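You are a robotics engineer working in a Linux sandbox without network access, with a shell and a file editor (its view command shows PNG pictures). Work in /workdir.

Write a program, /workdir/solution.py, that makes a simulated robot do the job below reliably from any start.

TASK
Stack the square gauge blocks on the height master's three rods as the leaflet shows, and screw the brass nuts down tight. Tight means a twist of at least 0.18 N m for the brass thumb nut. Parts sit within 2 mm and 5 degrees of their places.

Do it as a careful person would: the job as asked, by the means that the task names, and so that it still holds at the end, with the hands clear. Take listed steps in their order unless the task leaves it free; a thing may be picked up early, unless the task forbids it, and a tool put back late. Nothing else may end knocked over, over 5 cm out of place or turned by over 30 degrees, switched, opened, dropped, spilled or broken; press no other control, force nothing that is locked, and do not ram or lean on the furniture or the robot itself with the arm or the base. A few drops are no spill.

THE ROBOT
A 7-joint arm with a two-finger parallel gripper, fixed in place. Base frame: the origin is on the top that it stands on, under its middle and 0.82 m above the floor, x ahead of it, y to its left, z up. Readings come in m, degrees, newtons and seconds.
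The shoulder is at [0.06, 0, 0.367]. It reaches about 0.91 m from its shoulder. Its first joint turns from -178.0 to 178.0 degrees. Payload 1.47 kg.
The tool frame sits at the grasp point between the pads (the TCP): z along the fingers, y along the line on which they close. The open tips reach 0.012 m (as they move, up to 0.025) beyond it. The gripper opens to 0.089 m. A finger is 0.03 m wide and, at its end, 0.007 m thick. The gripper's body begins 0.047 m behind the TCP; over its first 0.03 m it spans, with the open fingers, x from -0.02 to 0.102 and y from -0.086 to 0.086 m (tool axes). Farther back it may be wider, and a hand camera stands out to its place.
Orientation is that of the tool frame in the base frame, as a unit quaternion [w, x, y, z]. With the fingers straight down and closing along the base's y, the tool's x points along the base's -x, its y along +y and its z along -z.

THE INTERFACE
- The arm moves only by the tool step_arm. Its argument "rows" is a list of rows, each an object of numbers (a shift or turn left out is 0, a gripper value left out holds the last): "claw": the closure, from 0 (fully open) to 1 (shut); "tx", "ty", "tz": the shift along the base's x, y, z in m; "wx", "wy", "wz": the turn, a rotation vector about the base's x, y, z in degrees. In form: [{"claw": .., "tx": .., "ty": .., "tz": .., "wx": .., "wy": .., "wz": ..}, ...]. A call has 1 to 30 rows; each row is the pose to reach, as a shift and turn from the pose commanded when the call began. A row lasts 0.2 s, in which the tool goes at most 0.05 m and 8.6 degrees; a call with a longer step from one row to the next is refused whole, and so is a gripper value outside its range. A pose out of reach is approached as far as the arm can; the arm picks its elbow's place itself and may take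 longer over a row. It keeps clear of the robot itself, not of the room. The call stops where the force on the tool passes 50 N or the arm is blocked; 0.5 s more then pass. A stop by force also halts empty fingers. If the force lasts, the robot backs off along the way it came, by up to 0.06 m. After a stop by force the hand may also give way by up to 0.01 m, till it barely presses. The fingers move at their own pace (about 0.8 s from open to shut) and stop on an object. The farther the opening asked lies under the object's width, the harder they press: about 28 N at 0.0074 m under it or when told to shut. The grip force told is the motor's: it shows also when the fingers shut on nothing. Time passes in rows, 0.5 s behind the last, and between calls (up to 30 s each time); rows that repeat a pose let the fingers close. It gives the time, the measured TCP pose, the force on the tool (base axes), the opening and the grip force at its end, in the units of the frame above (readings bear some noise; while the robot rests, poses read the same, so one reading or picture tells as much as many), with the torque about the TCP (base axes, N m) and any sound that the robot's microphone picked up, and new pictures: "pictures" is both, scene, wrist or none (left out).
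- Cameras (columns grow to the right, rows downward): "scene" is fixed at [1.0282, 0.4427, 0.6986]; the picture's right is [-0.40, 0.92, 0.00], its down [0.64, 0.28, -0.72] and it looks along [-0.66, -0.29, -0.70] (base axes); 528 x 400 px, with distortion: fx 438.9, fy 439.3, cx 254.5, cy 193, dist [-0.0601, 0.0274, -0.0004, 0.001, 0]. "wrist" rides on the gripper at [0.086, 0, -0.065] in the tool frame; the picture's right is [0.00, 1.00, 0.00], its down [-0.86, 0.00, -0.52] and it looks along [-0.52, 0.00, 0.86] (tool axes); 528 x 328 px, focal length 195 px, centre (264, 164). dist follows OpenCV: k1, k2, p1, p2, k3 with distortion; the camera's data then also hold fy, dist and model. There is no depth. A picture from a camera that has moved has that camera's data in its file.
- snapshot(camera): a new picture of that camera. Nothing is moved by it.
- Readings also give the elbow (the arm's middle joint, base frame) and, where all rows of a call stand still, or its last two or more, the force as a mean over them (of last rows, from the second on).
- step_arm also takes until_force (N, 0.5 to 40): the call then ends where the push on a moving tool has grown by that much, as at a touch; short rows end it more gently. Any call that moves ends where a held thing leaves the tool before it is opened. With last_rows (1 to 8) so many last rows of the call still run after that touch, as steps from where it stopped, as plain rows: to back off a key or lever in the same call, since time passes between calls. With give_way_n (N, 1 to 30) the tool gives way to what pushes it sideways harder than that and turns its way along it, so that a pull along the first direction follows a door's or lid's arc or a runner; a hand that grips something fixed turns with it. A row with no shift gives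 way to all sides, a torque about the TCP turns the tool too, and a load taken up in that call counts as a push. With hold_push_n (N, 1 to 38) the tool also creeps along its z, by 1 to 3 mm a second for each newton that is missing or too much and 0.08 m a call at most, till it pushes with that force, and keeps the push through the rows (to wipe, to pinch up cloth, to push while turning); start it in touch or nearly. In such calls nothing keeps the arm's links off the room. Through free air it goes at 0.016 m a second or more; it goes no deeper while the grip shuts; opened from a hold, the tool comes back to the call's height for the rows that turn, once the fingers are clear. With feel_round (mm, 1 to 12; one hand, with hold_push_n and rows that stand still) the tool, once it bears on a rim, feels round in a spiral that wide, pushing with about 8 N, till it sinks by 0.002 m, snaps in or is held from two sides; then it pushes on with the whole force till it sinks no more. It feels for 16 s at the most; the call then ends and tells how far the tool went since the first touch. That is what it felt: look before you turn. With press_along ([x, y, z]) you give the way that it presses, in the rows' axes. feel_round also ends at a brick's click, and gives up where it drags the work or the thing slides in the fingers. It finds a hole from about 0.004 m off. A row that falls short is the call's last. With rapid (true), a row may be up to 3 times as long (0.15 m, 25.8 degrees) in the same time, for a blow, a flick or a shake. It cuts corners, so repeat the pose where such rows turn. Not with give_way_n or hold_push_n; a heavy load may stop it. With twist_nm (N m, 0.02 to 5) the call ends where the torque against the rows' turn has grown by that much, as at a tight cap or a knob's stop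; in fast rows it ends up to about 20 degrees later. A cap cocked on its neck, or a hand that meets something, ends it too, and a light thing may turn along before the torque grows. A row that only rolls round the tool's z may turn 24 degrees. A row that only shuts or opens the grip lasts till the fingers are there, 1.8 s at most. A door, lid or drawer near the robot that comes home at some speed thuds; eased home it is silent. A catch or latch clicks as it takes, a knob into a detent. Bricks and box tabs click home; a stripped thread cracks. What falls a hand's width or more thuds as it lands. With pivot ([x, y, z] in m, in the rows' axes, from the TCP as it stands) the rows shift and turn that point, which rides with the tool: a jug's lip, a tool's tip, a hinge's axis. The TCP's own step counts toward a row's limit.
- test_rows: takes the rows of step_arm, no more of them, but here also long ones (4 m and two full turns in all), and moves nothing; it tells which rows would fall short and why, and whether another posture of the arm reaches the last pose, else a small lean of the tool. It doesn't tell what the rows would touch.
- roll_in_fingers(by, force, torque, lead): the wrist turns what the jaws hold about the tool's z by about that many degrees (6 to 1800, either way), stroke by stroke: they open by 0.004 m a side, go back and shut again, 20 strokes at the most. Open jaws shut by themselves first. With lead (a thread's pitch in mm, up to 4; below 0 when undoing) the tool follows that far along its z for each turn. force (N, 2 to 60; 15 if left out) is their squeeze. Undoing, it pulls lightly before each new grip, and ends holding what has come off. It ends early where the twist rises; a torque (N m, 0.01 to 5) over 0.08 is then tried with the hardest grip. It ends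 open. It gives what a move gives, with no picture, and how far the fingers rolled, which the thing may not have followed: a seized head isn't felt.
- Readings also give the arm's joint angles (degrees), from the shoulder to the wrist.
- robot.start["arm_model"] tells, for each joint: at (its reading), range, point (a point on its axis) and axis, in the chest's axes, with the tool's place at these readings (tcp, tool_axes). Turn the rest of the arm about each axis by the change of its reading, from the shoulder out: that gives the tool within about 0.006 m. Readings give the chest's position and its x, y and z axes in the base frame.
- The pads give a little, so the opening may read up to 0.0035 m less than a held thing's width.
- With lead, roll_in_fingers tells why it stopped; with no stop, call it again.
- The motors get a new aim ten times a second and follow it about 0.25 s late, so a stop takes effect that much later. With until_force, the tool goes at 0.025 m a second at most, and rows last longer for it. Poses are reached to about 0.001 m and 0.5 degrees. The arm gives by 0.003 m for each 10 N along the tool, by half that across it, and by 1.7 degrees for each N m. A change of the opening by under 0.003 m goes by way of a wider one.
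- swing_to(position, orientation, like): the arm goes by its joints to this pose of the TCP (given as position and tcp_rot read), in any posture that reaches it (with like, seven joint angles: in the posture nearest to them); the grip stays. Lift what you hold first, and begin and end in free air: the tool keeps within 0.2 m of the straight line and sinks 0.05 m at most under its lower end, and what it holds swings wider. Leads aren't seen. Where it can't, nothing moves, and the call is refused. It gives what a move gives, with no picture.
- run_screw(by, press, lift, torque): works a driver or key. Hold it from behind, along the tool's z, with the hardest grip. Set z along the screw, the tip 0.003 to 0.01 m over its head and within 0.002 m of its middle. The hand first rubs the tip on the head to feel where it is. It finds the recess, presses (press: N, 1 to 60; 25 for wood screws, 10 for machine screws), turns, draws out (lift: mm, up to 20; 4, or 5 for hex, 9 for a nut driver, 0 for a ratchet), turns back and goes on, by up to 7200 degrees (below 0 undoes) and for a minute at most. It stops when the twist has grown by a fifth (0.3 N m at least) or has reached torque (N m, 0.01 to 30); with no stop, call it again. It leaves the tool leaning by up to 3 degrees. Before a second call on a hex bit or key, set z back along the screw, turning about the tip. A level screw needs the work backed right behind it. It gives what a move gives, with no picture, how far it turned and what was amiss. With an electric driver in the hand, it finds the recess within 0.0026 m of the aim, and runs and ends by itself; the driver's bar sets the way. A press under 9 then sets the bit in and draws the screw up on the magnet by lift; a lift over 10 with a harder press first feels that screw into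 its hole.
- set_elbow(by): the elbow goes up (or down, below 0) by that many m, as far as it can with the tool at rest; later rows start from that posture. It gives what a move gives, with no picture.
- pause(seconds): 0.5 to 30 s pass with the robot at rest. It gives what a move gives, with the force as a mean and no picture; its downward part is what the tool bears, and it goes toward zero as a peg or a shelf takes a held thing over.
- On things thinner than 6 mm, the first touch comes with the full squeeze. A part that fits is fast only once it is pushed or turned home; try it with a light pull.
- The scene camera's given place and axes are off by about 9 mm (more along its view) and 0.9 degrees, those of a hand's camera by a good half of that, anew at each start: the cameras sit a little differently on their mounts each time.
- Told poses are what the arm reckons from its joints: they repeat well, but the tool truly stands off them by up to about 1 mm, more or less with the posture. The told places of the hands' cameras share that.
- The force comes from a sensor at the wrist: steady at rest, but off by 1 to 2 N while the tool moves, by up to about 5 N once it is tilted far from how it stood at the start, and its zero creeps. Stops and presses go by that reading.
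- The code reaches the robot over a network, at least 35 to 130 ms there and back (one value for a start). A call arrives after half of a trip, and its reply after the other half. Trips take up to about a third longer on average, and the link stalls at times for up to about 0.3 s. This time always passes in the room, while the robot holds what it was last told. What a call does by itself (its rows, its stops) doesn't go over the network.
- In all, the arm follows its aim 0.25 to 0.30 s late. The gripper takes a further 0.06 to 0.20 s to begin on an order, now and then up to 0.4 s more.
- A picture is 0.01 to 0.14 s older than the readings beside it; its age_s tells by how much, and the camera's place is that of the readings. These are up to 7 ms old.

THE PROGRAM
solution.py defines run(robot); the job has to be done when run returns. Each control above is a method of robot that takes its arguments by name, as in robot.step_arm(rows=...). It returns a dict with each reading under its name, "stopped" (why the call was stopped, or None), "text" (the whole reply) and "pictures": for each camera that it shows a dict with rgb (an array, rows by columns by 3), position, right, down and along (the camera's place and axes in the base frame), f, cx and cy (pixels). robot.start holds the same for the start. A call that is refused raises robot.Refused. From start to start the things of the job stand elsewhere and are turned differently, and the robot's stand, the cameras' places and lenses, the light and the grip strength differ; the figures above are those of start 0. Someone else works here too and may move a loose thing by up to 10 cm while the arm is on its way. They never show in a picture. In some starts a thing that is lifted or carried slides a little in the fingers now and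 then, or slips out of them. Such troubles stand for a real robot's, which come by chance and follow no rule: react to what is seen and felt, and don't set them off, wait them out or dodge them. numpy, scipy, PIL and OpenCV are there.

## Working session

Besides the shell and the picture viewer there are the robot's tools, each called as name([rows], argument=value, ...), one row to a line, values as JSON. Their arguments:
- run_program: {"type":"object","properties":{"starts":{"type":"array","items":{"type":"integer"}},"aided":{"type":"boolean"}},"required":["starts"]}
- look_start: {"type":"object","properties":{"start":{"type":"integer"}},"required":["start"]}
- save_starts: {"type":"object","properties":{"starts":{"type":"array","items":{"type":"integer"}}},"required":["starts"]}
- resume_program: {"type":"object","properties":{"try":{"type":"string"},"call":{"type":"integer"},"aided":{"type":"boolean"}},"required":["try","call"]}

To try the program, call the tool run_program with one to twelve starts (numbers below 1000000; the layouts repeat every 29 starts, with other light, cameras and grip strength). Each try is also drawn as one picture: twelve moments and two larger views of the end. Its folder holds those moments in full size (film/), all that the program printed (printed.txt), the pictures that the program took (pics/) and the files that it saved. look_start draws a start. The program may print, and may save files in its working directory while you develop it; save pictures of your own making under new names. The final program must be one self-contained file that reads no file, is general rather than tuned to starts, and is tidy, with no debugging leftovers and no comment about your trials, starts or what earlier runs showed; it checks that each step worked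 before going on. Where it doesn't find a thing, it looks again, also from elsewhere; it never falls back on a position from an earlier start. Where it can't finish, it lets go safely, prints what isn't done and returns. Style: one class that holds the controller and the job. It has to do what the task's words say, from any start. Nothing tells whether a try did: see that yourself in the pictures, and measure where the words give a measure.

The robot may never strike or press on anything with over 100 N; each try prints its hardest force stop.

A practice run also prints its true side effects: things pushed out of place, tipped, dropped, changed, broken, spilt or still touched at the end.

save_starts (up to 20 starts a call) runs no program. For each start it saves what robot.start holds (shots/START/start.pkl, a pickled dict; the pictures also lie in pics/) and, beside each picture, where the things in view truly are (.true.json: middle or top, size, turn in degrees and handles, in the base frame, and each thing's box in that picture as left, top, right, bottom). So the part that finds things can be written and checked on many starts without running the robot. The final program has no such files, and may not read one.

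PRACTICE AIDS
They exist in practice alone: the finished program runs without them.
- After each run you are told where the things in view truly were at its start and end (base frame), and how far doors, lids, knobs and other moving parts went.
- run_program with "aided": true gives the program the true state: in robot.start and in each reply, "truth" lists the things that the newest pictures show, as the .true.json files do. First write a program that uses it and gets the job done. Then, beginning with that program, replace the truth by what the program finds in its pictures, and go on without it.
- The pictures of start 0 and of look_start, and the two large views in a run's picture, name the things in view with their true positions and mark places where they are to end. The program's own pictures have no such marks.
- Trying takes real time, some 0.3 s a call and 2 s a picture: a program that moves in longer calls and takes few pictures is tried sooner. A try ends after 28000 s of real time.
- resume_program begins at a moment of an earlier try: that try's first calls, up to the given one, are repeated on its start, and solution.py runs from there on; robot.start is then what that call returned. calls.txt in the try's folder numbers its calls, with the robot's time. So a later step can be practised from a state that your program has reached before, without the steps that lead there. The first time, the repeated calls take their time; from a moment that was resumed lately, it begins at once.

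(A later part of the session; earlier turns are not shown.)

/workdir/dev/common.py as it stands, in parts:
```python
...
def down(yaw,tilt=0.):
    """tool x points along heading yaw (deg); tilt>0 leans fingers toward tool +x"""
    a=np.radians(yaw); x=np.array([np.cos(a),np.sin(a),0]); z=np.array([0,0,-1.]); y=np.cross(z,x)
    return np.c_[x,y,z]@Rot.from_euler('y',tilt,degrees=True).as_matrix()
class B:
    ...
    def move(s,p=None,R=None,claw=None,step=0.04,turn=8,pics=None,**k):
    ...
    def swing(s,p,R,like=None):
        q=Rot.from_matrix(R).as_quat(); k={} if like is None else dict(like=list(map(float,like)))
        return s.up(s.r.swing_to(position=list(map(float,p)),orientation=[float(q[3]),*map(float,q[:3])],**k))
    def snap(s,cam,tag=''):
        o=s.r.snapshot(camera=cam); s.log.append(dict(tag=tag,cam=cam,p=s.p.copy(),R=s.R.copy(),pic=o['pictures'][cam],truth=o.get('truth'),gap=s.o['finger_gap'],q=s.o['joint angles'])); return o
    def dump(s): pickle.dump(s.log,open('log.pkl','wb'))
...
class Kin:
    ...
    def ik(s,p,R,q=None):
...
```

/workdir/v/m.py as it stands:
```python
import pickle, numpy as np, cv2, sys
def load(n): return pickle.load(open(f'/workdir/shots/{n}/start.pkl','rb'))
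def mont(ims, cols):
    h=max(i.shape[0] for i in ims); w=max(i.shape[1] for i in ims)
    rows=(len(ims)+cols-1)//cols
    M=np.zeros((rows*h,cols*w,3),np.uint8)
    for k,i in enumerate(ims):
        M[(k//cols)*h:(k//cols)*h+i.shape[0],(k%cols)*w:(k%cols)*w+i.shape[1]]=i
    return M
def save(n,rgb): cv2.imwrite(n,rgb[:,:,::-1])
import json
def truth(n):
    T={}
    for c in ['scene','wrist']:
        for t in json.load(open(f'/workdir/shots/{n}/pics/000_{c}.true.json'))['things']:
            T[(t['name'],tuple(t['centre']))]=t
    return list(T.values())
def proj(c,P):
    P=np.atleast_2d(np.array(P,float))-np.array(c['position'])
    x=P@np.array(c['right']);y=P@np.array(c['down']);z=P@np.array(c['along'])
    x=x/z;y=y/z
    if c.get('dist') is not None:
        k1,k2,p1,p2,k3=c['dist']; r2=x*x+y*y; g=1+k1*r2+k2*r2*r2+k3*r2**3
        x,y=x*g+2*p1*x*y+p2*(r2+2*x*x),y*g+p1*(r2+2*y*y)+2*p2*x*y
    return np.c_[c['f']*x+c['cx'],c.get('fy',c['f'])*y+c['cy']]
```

View /workdir/v/a.png

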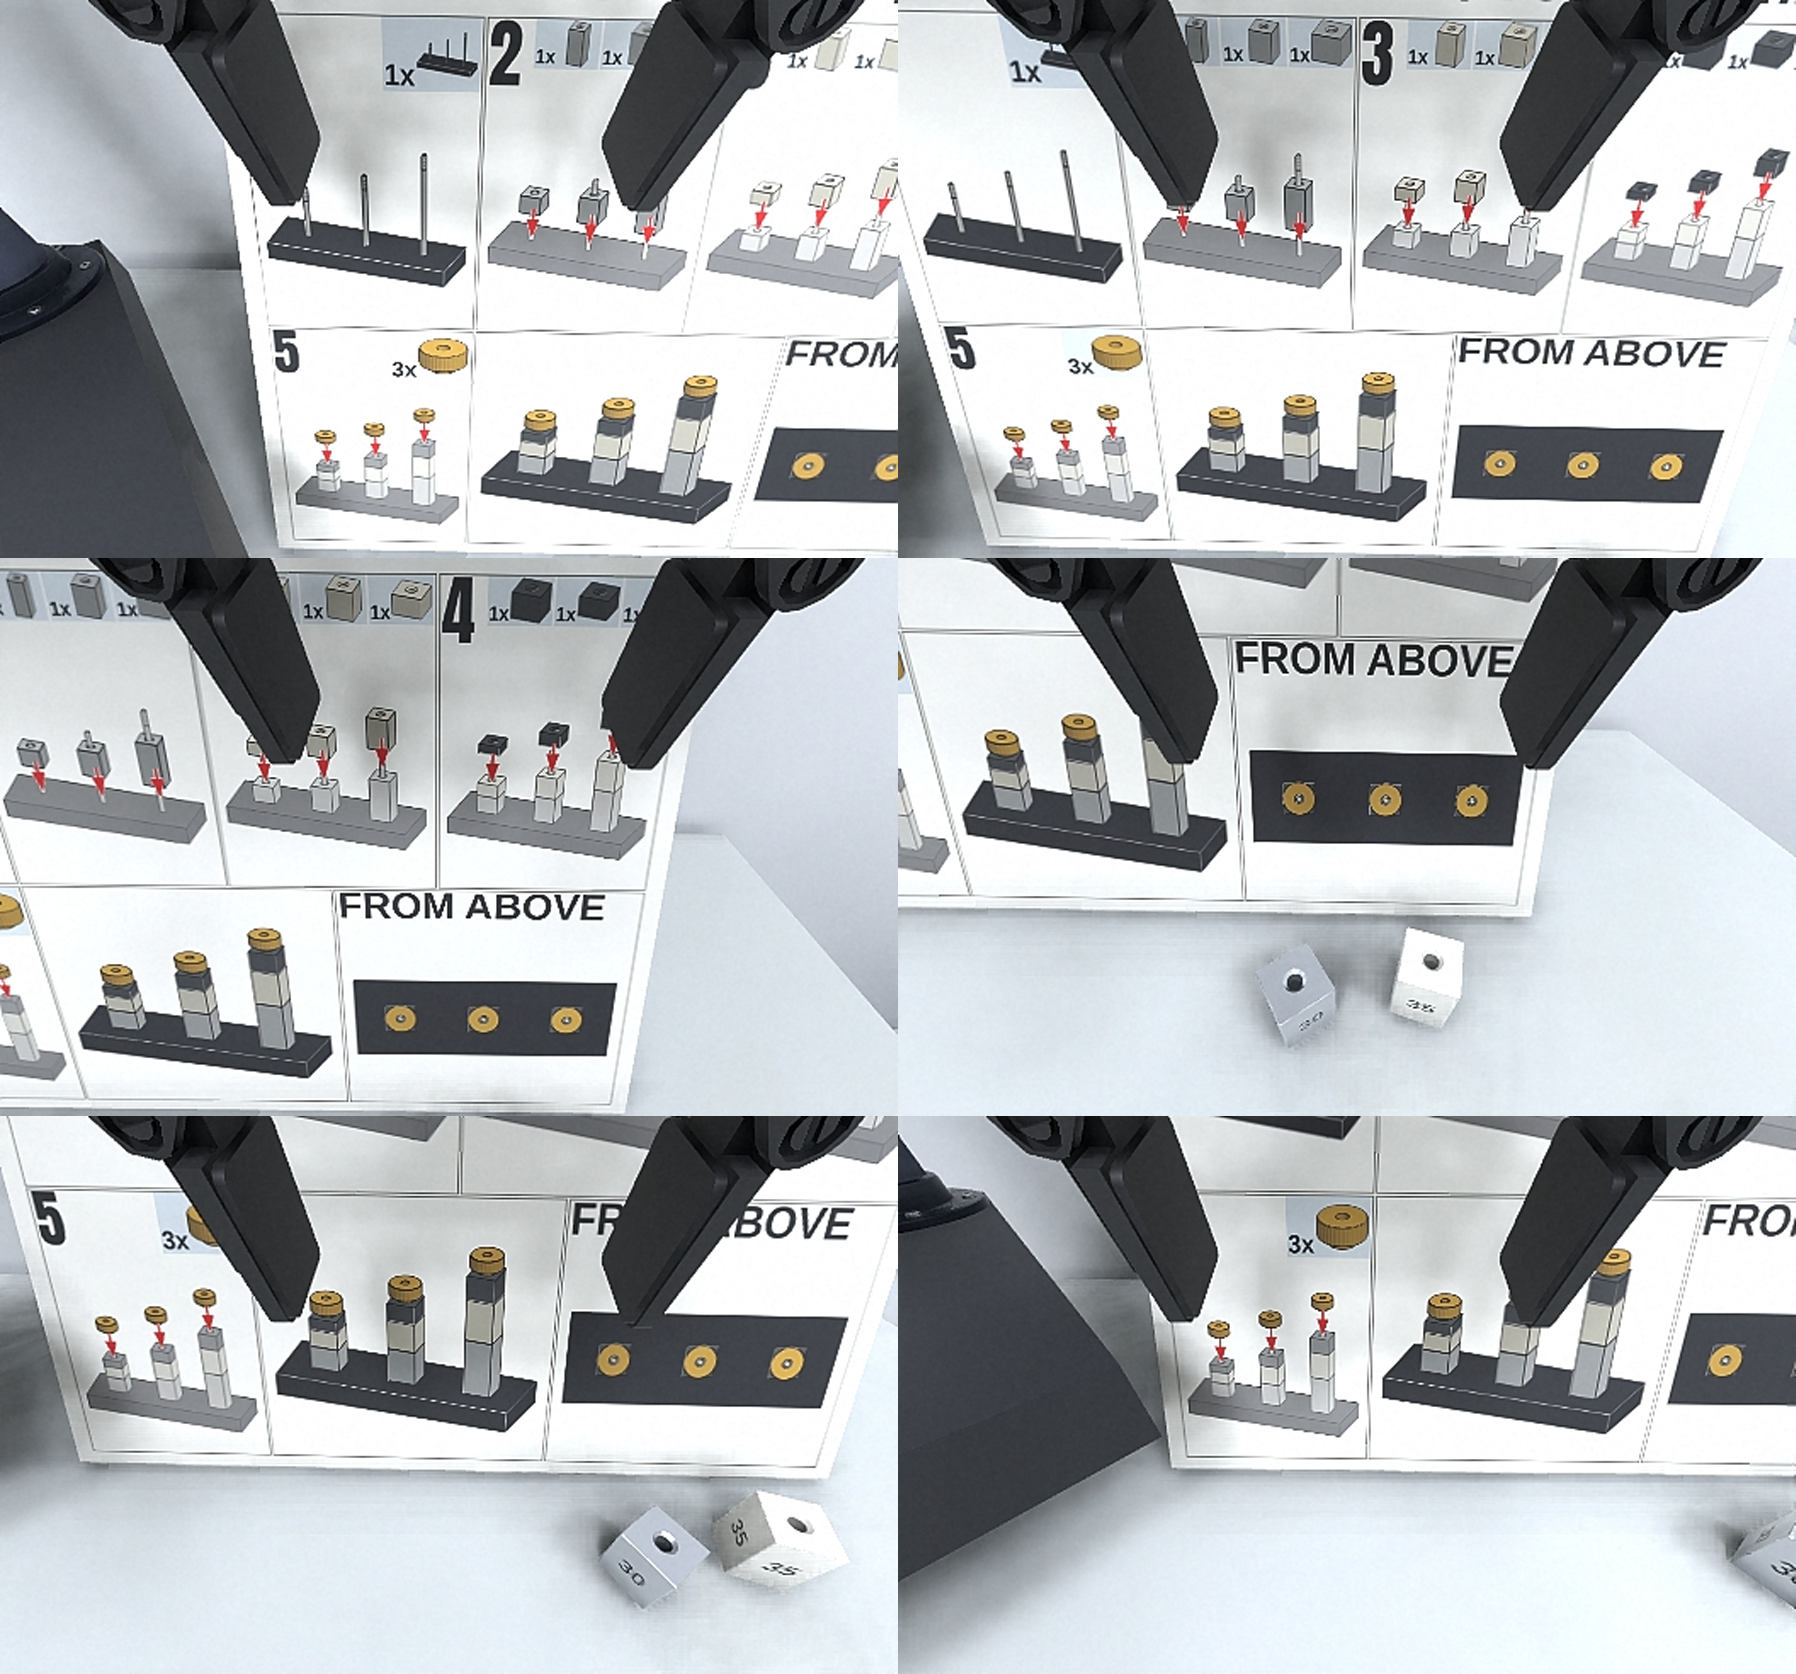

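View /workdir/v/b.png

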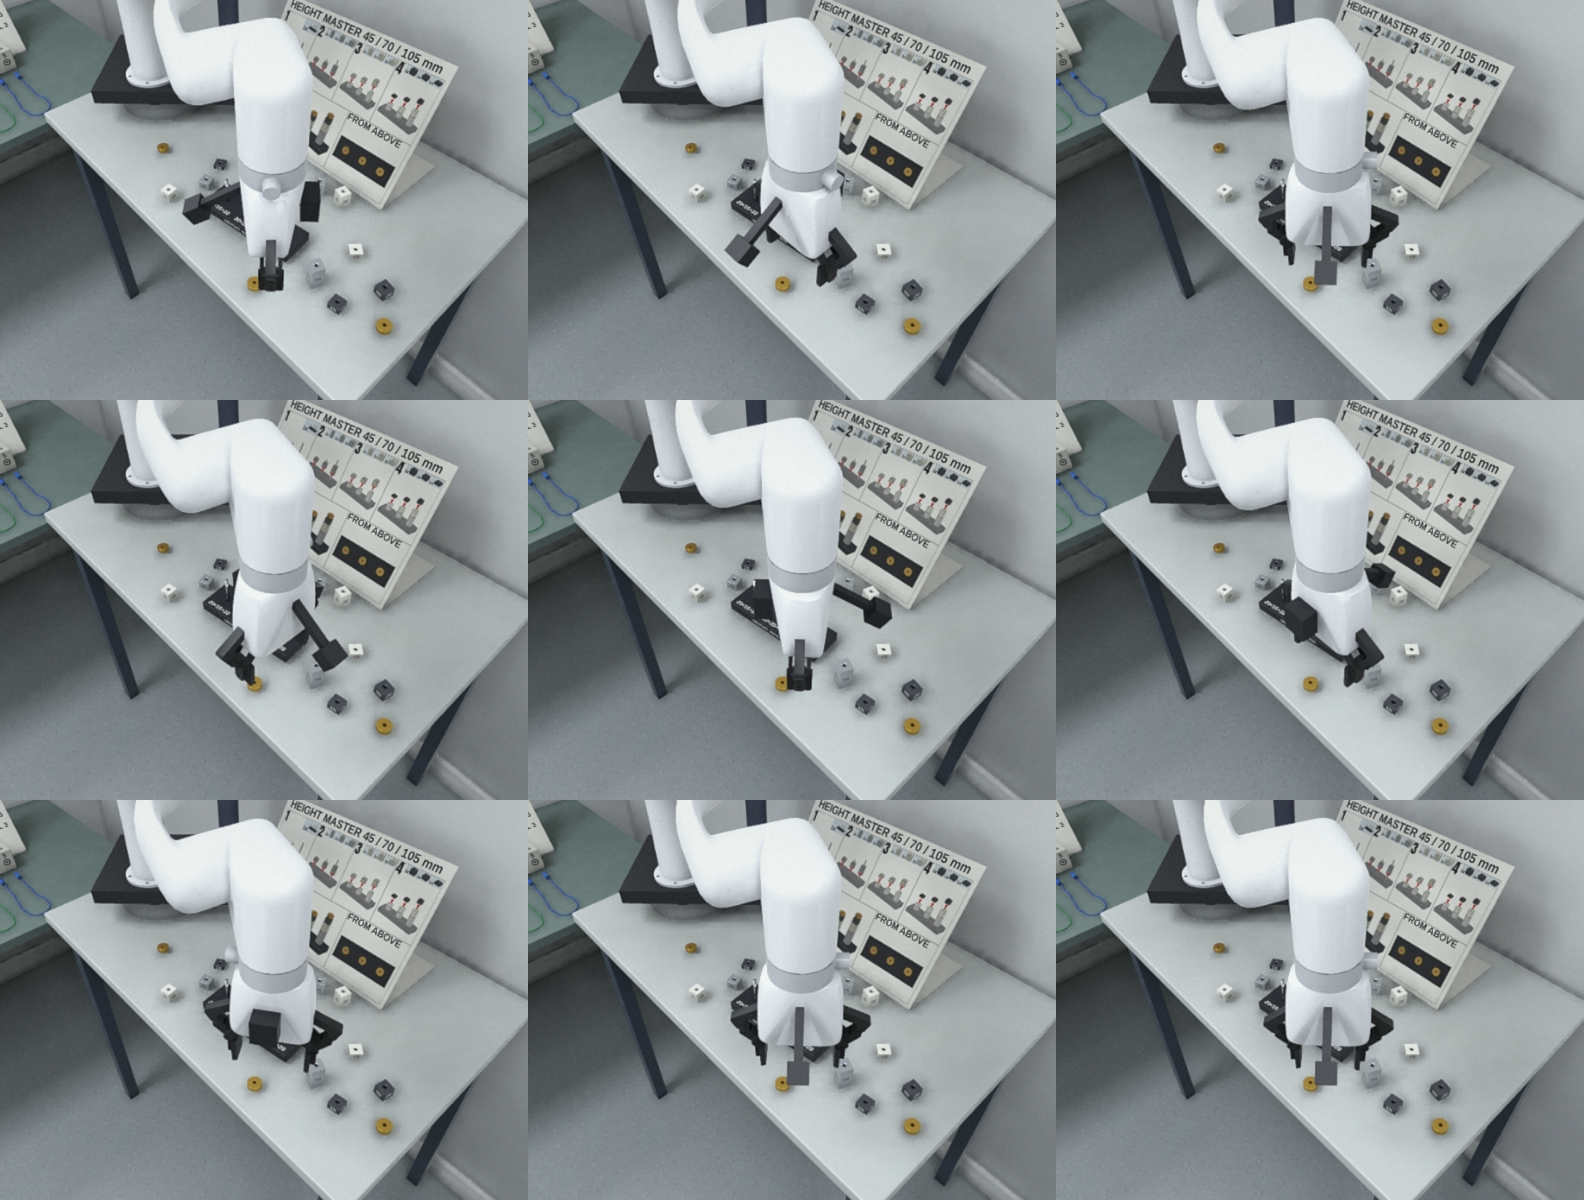

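```bash
cd /workdir/dev; cat > e2.py <<'E'
CAM=np.array([0.086,0,-0.065]); AL=np.array([-0.517,0,0.856])
def view(b,k,tg,yaw,tilt,dist):
    R=down(yaw,tilt); p=np.array(tg)-R@AL*dist-R@CAM
    q=k.ik(p,R)
    if q is None or (q<k.lo+3).any() or (q>k.hi-3).any(): print('skip',yaw,tilt,q); return False
    try: b.swing(p,R,q)
    except b.r.Refused as e: print('refused',e); return False
    b.snap('wrist',f'{yaw:.0f} {tilt} {dist}'); return True
def run(robot):
    b=B(robot); k=Kin(robot.start); t0=time.time()
    T=robot.start['truth']
    M=[t for t in T if t['name']=='master base'][0]
    c=np.array(M['centre']); c[2]=0.02; az=np.degrees(np.arctan2(c[1],c[0]-.06))
    b.move([b.p[0],b.p[1],0.38])
    for dy,tilt,dist in [(0,31,0.45),(-60,31,0.36),(-140,15,0.36),(140,15,0.36),(80,10,0.33),(0,10,0.33),(0,0,0.27),(60,0,0.27),(140,0,0.27),(-140,0,0.27),(-70,15,0.27),(0,31,0.27)]:
        view(b,k,c,az+dy,tilt,dist)
    u=np.array([np.cos(np.radians(az)),np.sin(np.radians(az)),0]); v=np.cross([0,0,1],u)
    for du in [-0.22,0,0.22]:
        for dv in [-0.08,0.05]:
            view(b,k,c+u*du+v*dv,az+(90 if du<0 else 0),15 if du<0 else 31,0.29)
    for r in [-1,0,1]:
        a=np.radians(M['yaw']); t=c+r*0.065*np.array([np.cos(a),np.sin(a),0]); t[2]=0.1
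        view(b,k,t,M['yaw']+90,0,0.17)
    b.move([b.p[0],b.p[1],0.3])
    sc=robot.start['pictures']['scene']
    if abs(c[0]-0.439)<0.002:
        P=np.array([0.62,0.29,0.36]); d=P-sc['position']; d/=np.linalg.norm(d)
        z=np.array([0,0,-1.]); z-=d*(d@z); z/=np.linalg.norm(z); print(z)
        for name,R in [('y',np.c_[np.cross(d,z),d,z]),('x',np.c_[-d,np.cross(z,-d),z])]:
            for Pk in [P+d*0.12]:
                try:
                    b.swing(Pk,R,k.ik(Pk,R))
                    for cl in [0,0.55,0.73]:
                        b.move(claw=cl); b.snap('scene',name)
                except Exception as e: print(name,e)
    b.dump(); print('real',time.time()-t0)
E
cat common.py e2.py > ../solution.py
```

```text
(no output)
```

run_program(starts=[3,4,5,28], aided=true)

```text
start 3: the program ran to its end; ended at 77 s after 58 calls; force stops 0; side effects: none; picture: runs/006_start3/film.png
truly, at the start (base frame, m): master base middle [0.439, 0.261, 0.07], turned 52.0 degrees; square steel block middle [0.335, 0.156, 0.01], turned 155.0 degrees; square ceramic block middle [0.503, 0.449, 0.008], turned 3.0 degrees; square carbide block middle [0.271, 0.177, 0.005], turned -13.0 degrees; square steel block middle [0.341, 0.39, 0.015], turned -101.0 degrees; square ceramic block middle [0.372, 0.083, 0.013], turned -37.0 degrees; square carbide block middle [0.616, 0.408, 0.008], turned 52.0 degrees; square steel block middle [0.568, 0.372, 0.025], turned -68.0 degrees; square ceramic block middle [0.376, 0.434, 0.018], turned 28.0 degrees; square carbide block middle [0.587, 0.49, 0.01], turned 34.0 degrees; brass thumb nut middle [0.225, 0.042, 0.007], turned -163.0 degrees; brass thumb nut middle [0.656, 0.481, 0.007], turned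 -22.0 degrees; brass thumb nut middle [0.582, 0.269, 0.007], turned -62.0 degrees; leaflet middle [0.178, 0.431, 0.133], turned 45.0 degrees
truly, at the end (base frame, m): master base middle [0.439, 0.261, 0.07], turned 52.0 degrees; square steel block middle [0.335, 0.156, 0.01], turned 155.0 degrees; square ceramic block middle [0.503, 0.449, 0.008], turned 3.0 degrees; square carbide block middle [0.271, 0.177, 0.005], turned -13.0 degrees; square steel block middle [0.341, 0.39, 0.015], turned -101.0 degrees; square ceramic block middle [0.372, 0.083, 0.013], turned -37.0 degrees; square carbide block middle [0.616, 0.408, 0.008], turned 52.0 degrees; square steel block middle [0.568, 0.372, 0.025], turned -68.0 degrees; square ceramic block middle [0.376, 0.434, 0.018], turned 28.0 degrees; square carbide block middle [0.587, 0.49, 0.01], turned 34.0 degrees; brass thumb nut middle [0.225, 0.042, 0.007], turned -163.0 degrees; brass thumb nut middle [0.656, 0.481, 0.007], turned -22.0 degrees; brass thumb nut middle [0.582, 0.269, 0.007], turned -62.0 degrees; leaflet middle [0.178, 0.431, 0.133], turned 45.0 degrees
[ 0.6351  0.0294 -0.7719]
real 76.24985694885254

start 4: the program ran to its end; ended at 60 s after 44 calls; force stops 0; side effects: none; picture: runs/006_start4/film.png
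truly, at the start (base frame, m): master base middle [0.425, 0.255, 0.07], turned 43.0 degrees; square steel block middle [0.306, 0.158, 0.01], turned 90.0 degrees; square ceramic block middle [0.617, 0.331, 0.008], turned -4.0 degrees; square carbide block middle [0.49, 0.147, 0.005], turned -72.0 degrees; square steel block middle [0.49, 0.473, 0.015], turned -51.0 degrees; square ceramic block middle [0.586, 0.278, 0.013], turned -125.0 degrees; square carbide block middle [0.358, 0.3, 0.008], turned -6.0 degrees; square steel block middle [0.692, 0.419, 0.025], turned -77.0 degrees; square ceramic block middle [0.443, 0.166, 0.018], turned -46.0 degrees; square carbide block middle [0.492, 0.39, 0.01], turned -124.0 degrees; brass thumb nut middle [0.224, 0.075, 0.007], turned 140.0 degrees; brass thumb nut middle [0.533, 0.238, 0.007], turned 4.0 degrees; brass thumb nut middle [0.533, 0.362, 0.007], turned -69.0 degrees; leaflet middle [0.255, 0.485, 0.133], turned 43.0 degrees
truly, at the end (base frame, m): master base middle [0.425, 0.255, 0.07], turned 43.0 degrees; square steel block middle [0.306, 0.158, 0.01], turned 90.0 degrees; square ceramic block middle [0.617, 0.331, 0.008], turned -4.0 degrees; square carbide block middle [0.49, 0.147, 0.005], turned -72.0 degrees; square steel block middle [0.49, 0.473, 0.015], turned -51.0 degrees; square ceramic block middle [0.586, 0.278, 0.013], turned -125.0 degrees; square carbide block middle [0.358, 0.3, 0.008], turned -6.0 degrees; square steel block middle [0.692, 0.419, 0.025], turned -77.0 degrees; square ceramic block middle [0.443, 0.166, 0.018], turned -46.0 degrees; square carbide block middle [0.492, 0.39, 0.01], turned -124.0 degrees; brass thumb nut middle [0.224, 0.075, 0.007], turned 140.0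 degrees; brass thumb nut middle [0.533, 0.238, 0.007], turned 4.0 degrees; brass thumb nut middle [0.533, 0.362, 0.007], turned -69.0 degrees; leaflet middle [0.255, 0.485, 0.133], turned 43.0 degrees
real 58.35416030883789

start 5: the program ran to its end; ended at 57 s after 40 calls; force stops 0; side effects: none; picture: runs/006_start5/film.png
truly, at the start (base frame, m): master base middle [0.388, 0.183, 0.07], turned 52.0 degrees; square steel block middle [0.163, -0.009, 0.01], turned 116.0 degrees; square ceramic block middle [0.315, 0.256, 0.008], turned -110.0 degrees; square carbide block middle [0.5, 0.291, 0.005], turned -132.0 degrees; square steel block middle [0.528, 0.326, 0.015], turned 164.0 degrees; square ceramic block middle [0.274, 0.185, 0.013], turned 153.0 degrees; square carbide block middle [0.459, 0.378, 0.008], turned 120.0 degrees; square steel block middle [0.631, 0.311, 0.025], turned -53.0 degrees; square ceramic block middle [0.313, 0.024, 0.018], turned 131.0 degrees; square carbide block middle [0.417, 0.093, 0.01], turned 69.0 degrees; brass thumb nut middle [0.185, 0.124, 0.007], turned 49.0 degrees; brass thumb nut middle [0.6, 0.275, 0.007], turned 71.0 degrees; brass thumb nut middle [0.408, 0.324, 0.007], turned 88.0 degrees
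truly, at the end (base frame, m): master base middle [0.388, 0.183, 0.07], turned 52.0 degrees; square steel block middle [0.163, -0.009, 0.01], turned 116.0 degrees; square ceramic block middle [0.315, 0.256, 0.008], turned -110.0 degrees; square carbide block middle [0.5, 0.291, 0.005], turned -132.0 degrees; square steel block middle [0.528, 0.326, 0.015], turned 164.0 degrees; square ceramic block middle [0.274, 0.185, 0.013], turned 153.0 degrees; square carbide block middle [0.459, 0.378, 0.008], turned 120.0 degrees; square steel block middle [0.631, 0.311, 0.025], turned -53.0 degrees; square ceramic block middle [0.313, 0.024, 0.018], turned 131.0 degrees; square carbide block middle [0.417, 0.093, 0.01], turned 69.0 degrees; brass thumb nut middle [0.185, 0.124, 0.007], turned 49.0 degrees; brass thumb nut middle [0.6, 0.275, 0.007], turned 71.0 degrees; brass thumb nut middle [0.408, 0.324, 0.007], turned 88.0 degrees; leaflet middle [0.225, 0.421, 0.133], turned 42.0 degrees
skip 29.158320162826502 31 [ 29.1642 -17.8725   0.     179.1539  -0.0428 -12.2845   0.0338]
skip 119.1583201628265 15 [ 31.8933 -74.8885   0.     184.3749  15.9127  70.4939 -92.6138]
real 55.16575026512146

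start 28: the program ran to its end; ended at 55 s after 44 calls; force stops 0; side effects: none; picture: runs/006_start28/film.png
truly, at the start (base frame, m): master base middle [0.306, -0.494, 0.07], turned -49.0 degrees; square steel block middle [0.185, -0.404, 0.01], turned 15.0 degrees; square ceramic block middle [0.432, -0.499, 0.008], turned -11.0 degrees; square carbide block middle [0.133, -0.416, 0.005], turned 144.0 degrees; square steel block middle [0.312, -0.356, 0.015], turned -80.0 degrees; square ceramic block middle [0.068, -0.348, 0.013], turned 129.0 degrees; square carbide block middle [0.471, -0.641, 0.008], turned -56.0 degrees; square steel block middle [0.342, -0.647, 0.025], turned -72.0 degrees; square ceramic block middle [0.408, -0.414, 0.018], turned -35.0 degrees; square carbide block middle [0.501, -0.535, 0.01], turned 49.0 degrees; brass thumb nut middle [0.198, -0.328, 0.007], turned -69.0 degrees; brass thumb nut middle [0.156, -0.363, 0.007], turned 12.0 degrees; brass thumb nut middle [0.191, -0.204, 0.007], turned -6.0 degrees
truly, at the end (base frame, m): master base middle [0.306, -0.494, 0.07], turned -49.0 degrees; square steel block middle [0.185, -0.404, 0.01], turned 15.0 degrees; square ceramic block middle [0.432, -0.499, 0.008], turned -11.0 degrees; square carbide block middle [0.133, -0.416, 0.005], turned 144.0 degrees; square steel block middle [0.312, -0.356, 0.015], turned -80.0 degrees; square ceramic block middle [0.068, -0.348, 0.013], turned 129.0 degrees; square carbide block middle [0.471, -0.641, 0.008], turned -56.0 degrees; square steel block middle [0.342, -0.647, 0.025], turned -72.0 degrees; square ceramic block middle [0.408, -0.414, 0.018], turned -35.0 degrees; square carbide block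 middle [0.501, -0.535, 0.01], turned 49.0 degrees; brass thumb nut middle [0.198, -0.328, 0.007], turned -69.0 degrees; brass thumb nut middle [0.156, -0.363, 0.007], turned 12.0 degrees; brass thumb nut middle [0.191, -0.204, 0.007], turned -6.0 degrees; leaflet middle [0.417, -0.188, 0.133], turned -37.0 degrees
real 58.59877681732178
```

```bash
ls /workdir/runs
```

```text
003_start4
004_start3
005_start3
006_start28
006_start3
006_start4
006_start5
```

```bash
cd /workdir/v; python3 -c "
from m import *
for n,f in [(3,'a'),(4,'b')]:
    L=pickle.load(open(f'../runs/006_start{n}/log.pkl','rb'))
    W=[l for l in L if l['cam']=='wrist']
    save(f+'.png',mont([W[i]['pic']['rgb'] for i in [0,1,2,5,6,8,11,12,14,16,18,20] if i<len(W)],3))
L=pickle.load(open(f'../runs/006_start3/log.pkl','rb'))
S=[l for l in L if l['cam']=='scene']
save('c.png',mont([l['pic']['rgb'] for l in S],3))
"
```

```text
(no output)
```

View /workdir/v/a.png

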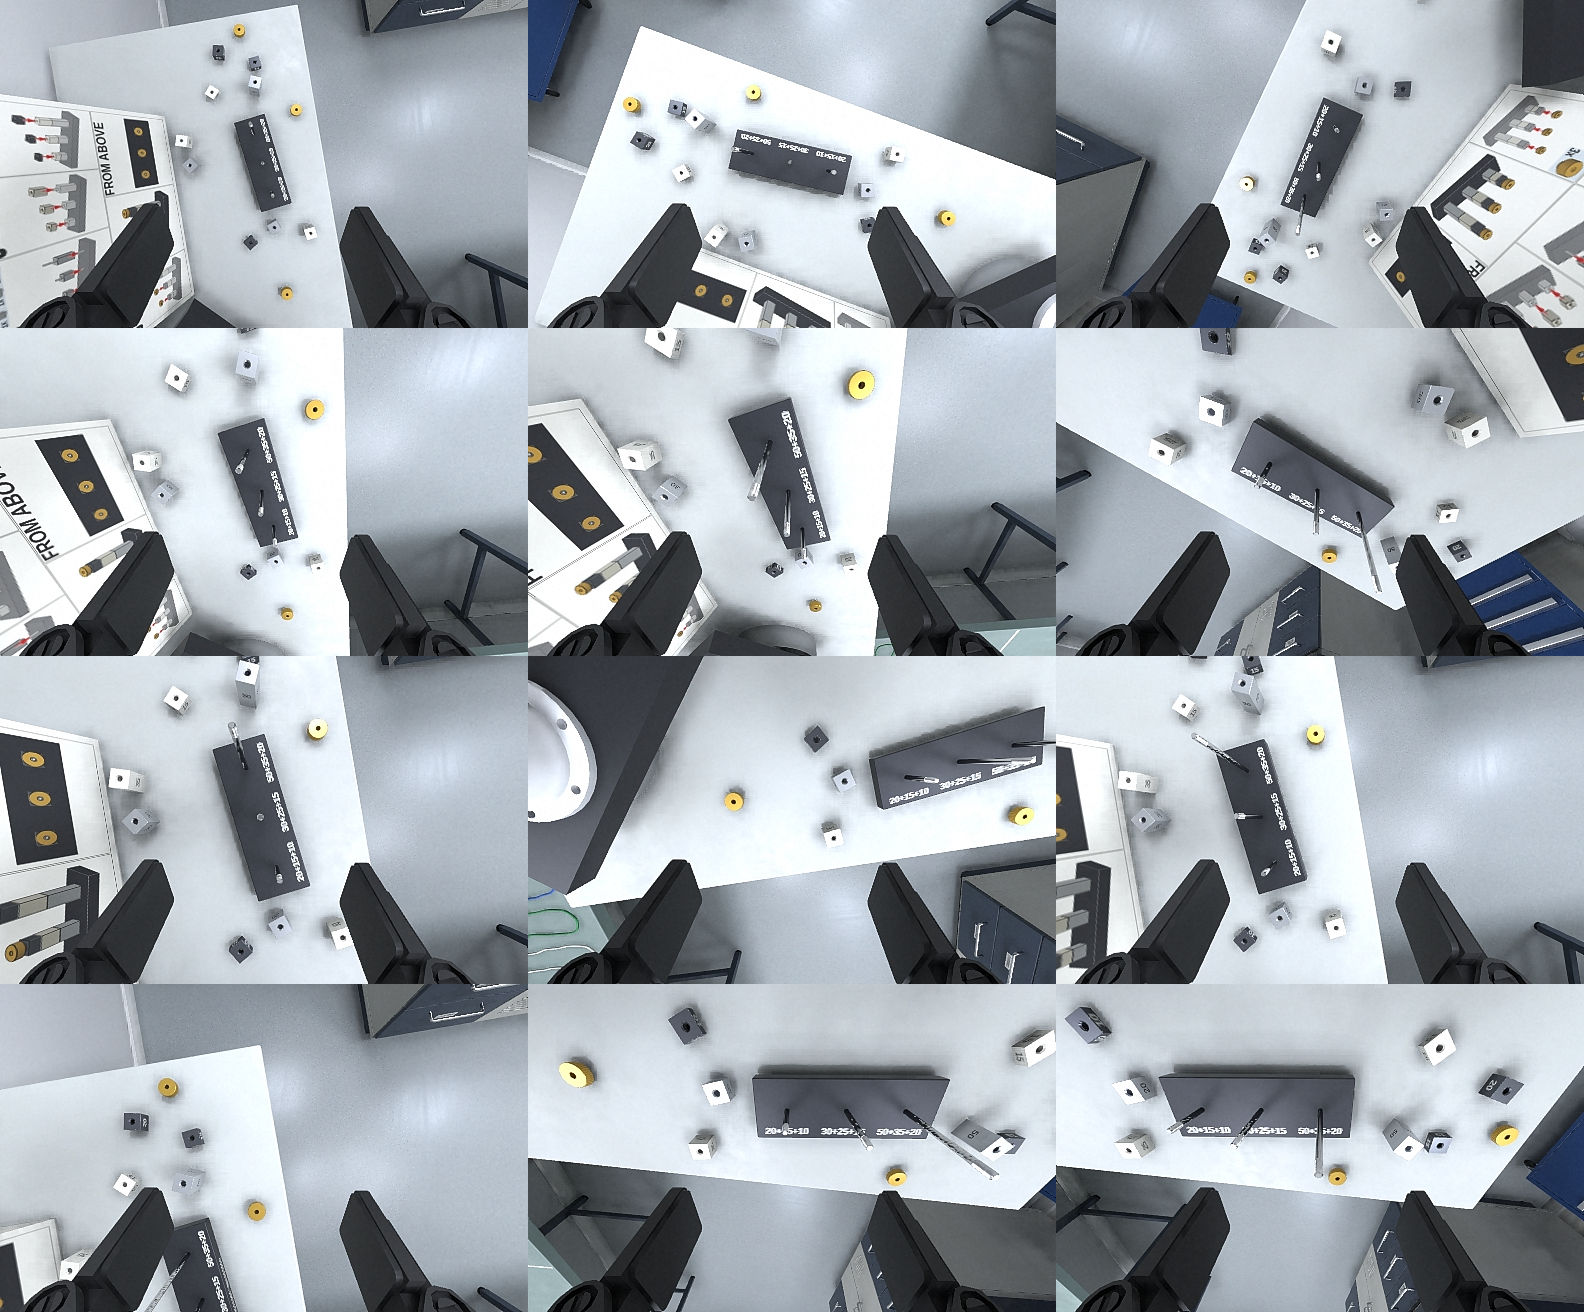

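View /workdir/v/b.png

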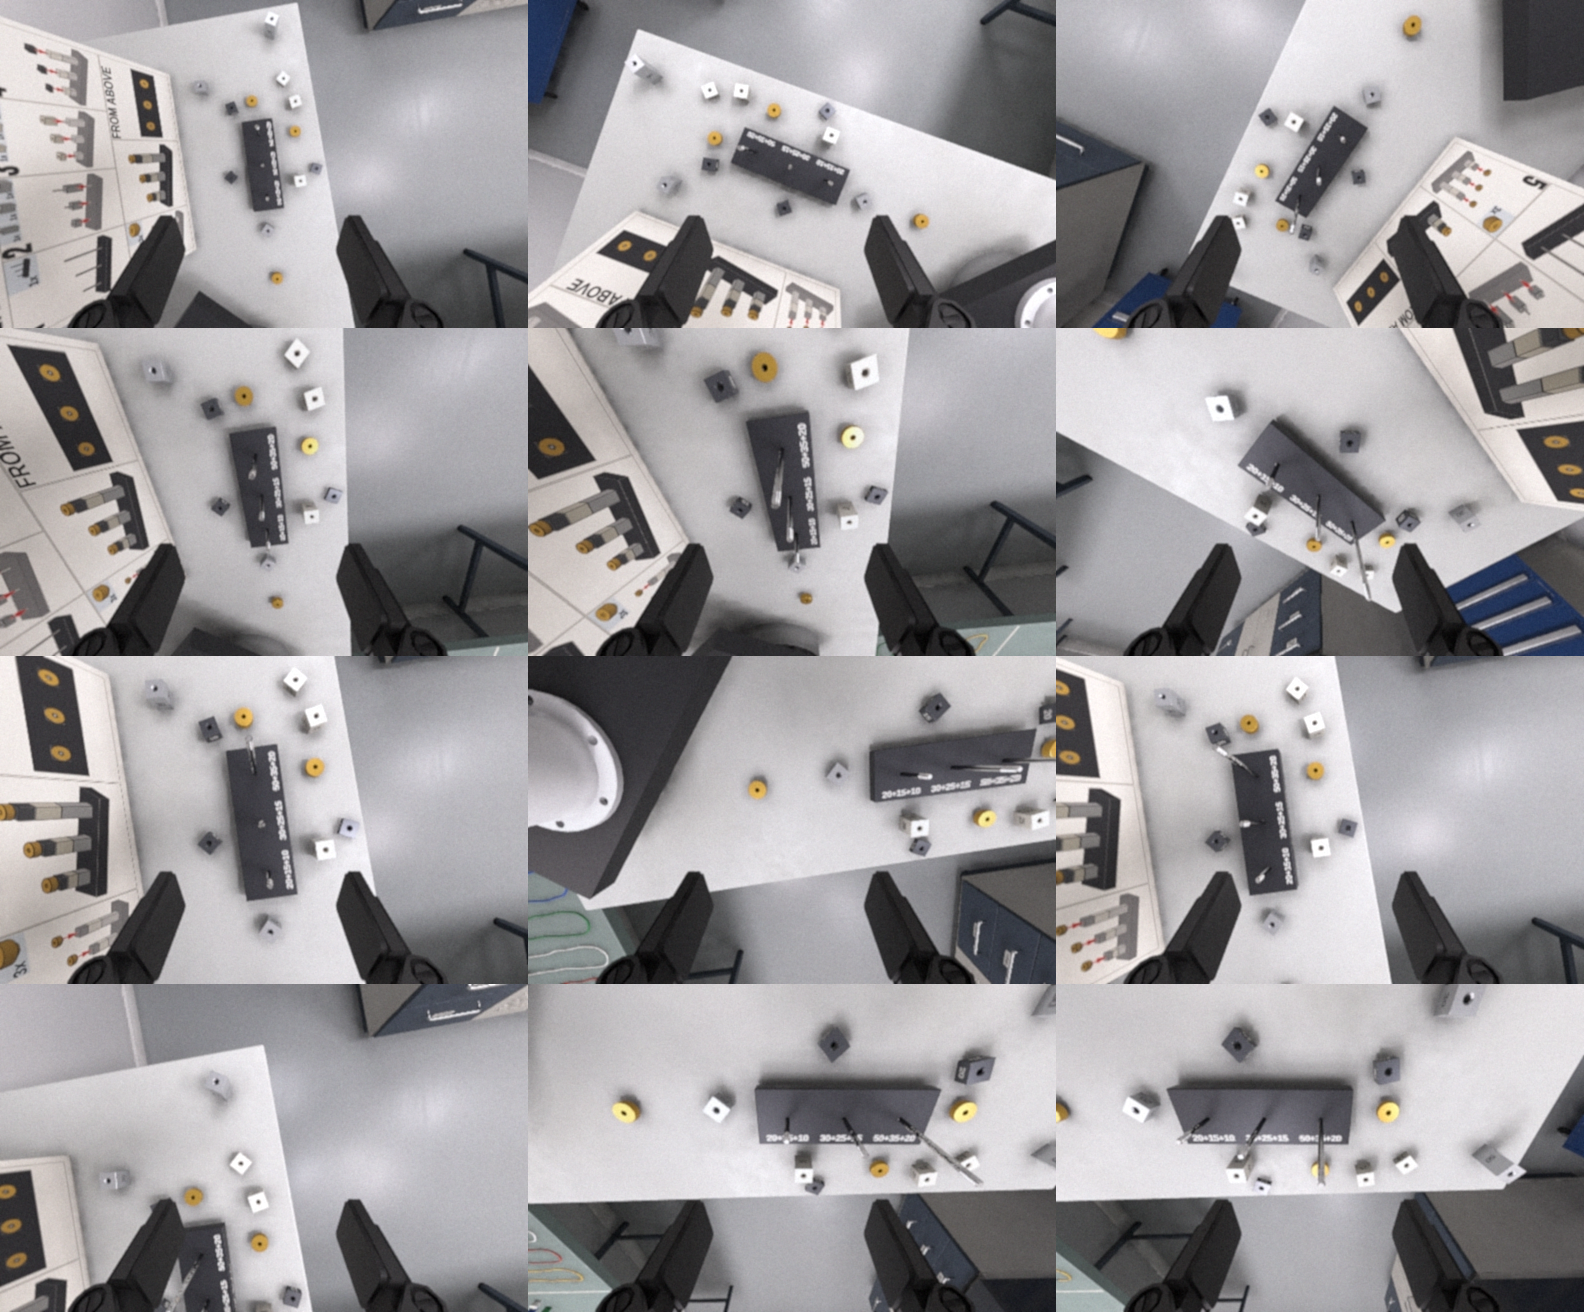

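View /workdir/v/c.png

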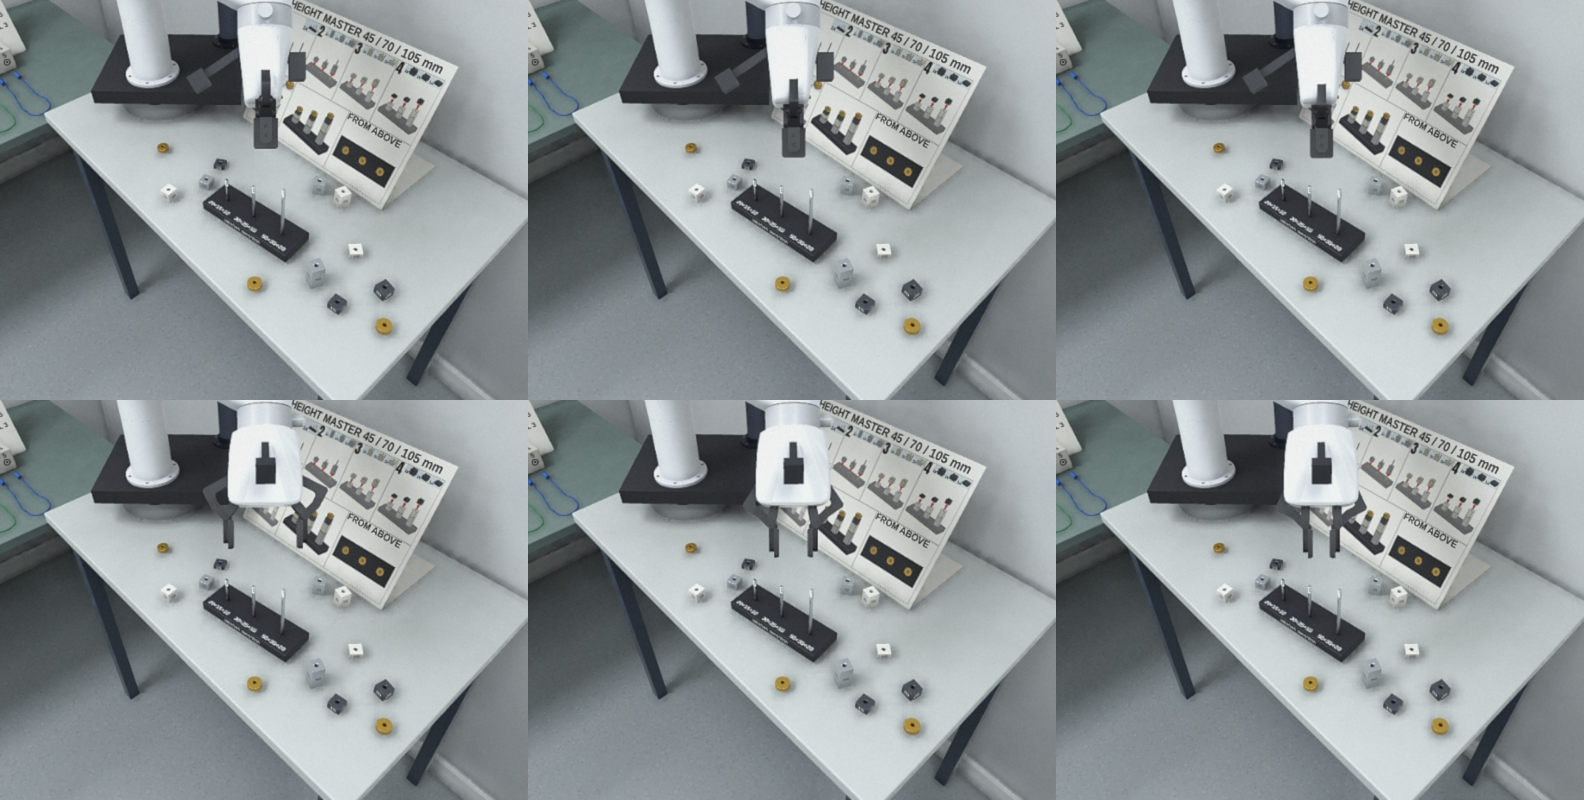

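```bash
cd /workdir/v; python3 -c "
from m import *
L=pickle.load(open(f'../runs/006_start3/log.pkl','rb'))
S=[l for l in L if l['cam']=='scene']
ims=[]
for l in [S[0],S[2],S[3],S[4]]:
    ax=0 if l['tag']=='y' else 1
    u,v=np.meshgrid(np.arange(-.12,.12,.0003),np.arange(-.19,.05,.0003))
    P=np.zeros(u.shape+(3,)); P[...,ax]=u; P[...,2]=v
    W=P.reshape(-1,3)@l['R'].T+l['p']
    uv=proj(l['pic'],W).reshape(u.shape+(2,)).astype(np.float32)
    im=cv2.remap(l['pic']['rgb'],uv[...,0],uv[...,1],cv2.INTER_CUBIC)
    im=(255*(im/255.)**0.6).astype(np.uint8)
    for a in np.arange(-.12,.12,.02):
        x=int((a+.12)/.0003); cv2.line(im,(x,0),(x,800),(255,0,0) if abs(a)<1e-6 else (0,160,255),1); cv2.putText(im,'%d'%round(a*1000),(x+2,790),0,.45,(255,0,0))
    for a in np.arange(-.18,.05,.02):
        y=int((a+.19)/.0003); cv2.line(im,(0,y),(800,y),(255,0,0) if abs(a)<1e-6 else (0,160,255),1); cv2.putText(im,'%d'%round(a*1000),(2,y-2),0,.45,(255,0,0))
    ims.append(im); print(l['gap'])
save('a.png',mont(ims,2))
"
```

```text
0.0888
0.0235
0.0888
0.0401
```

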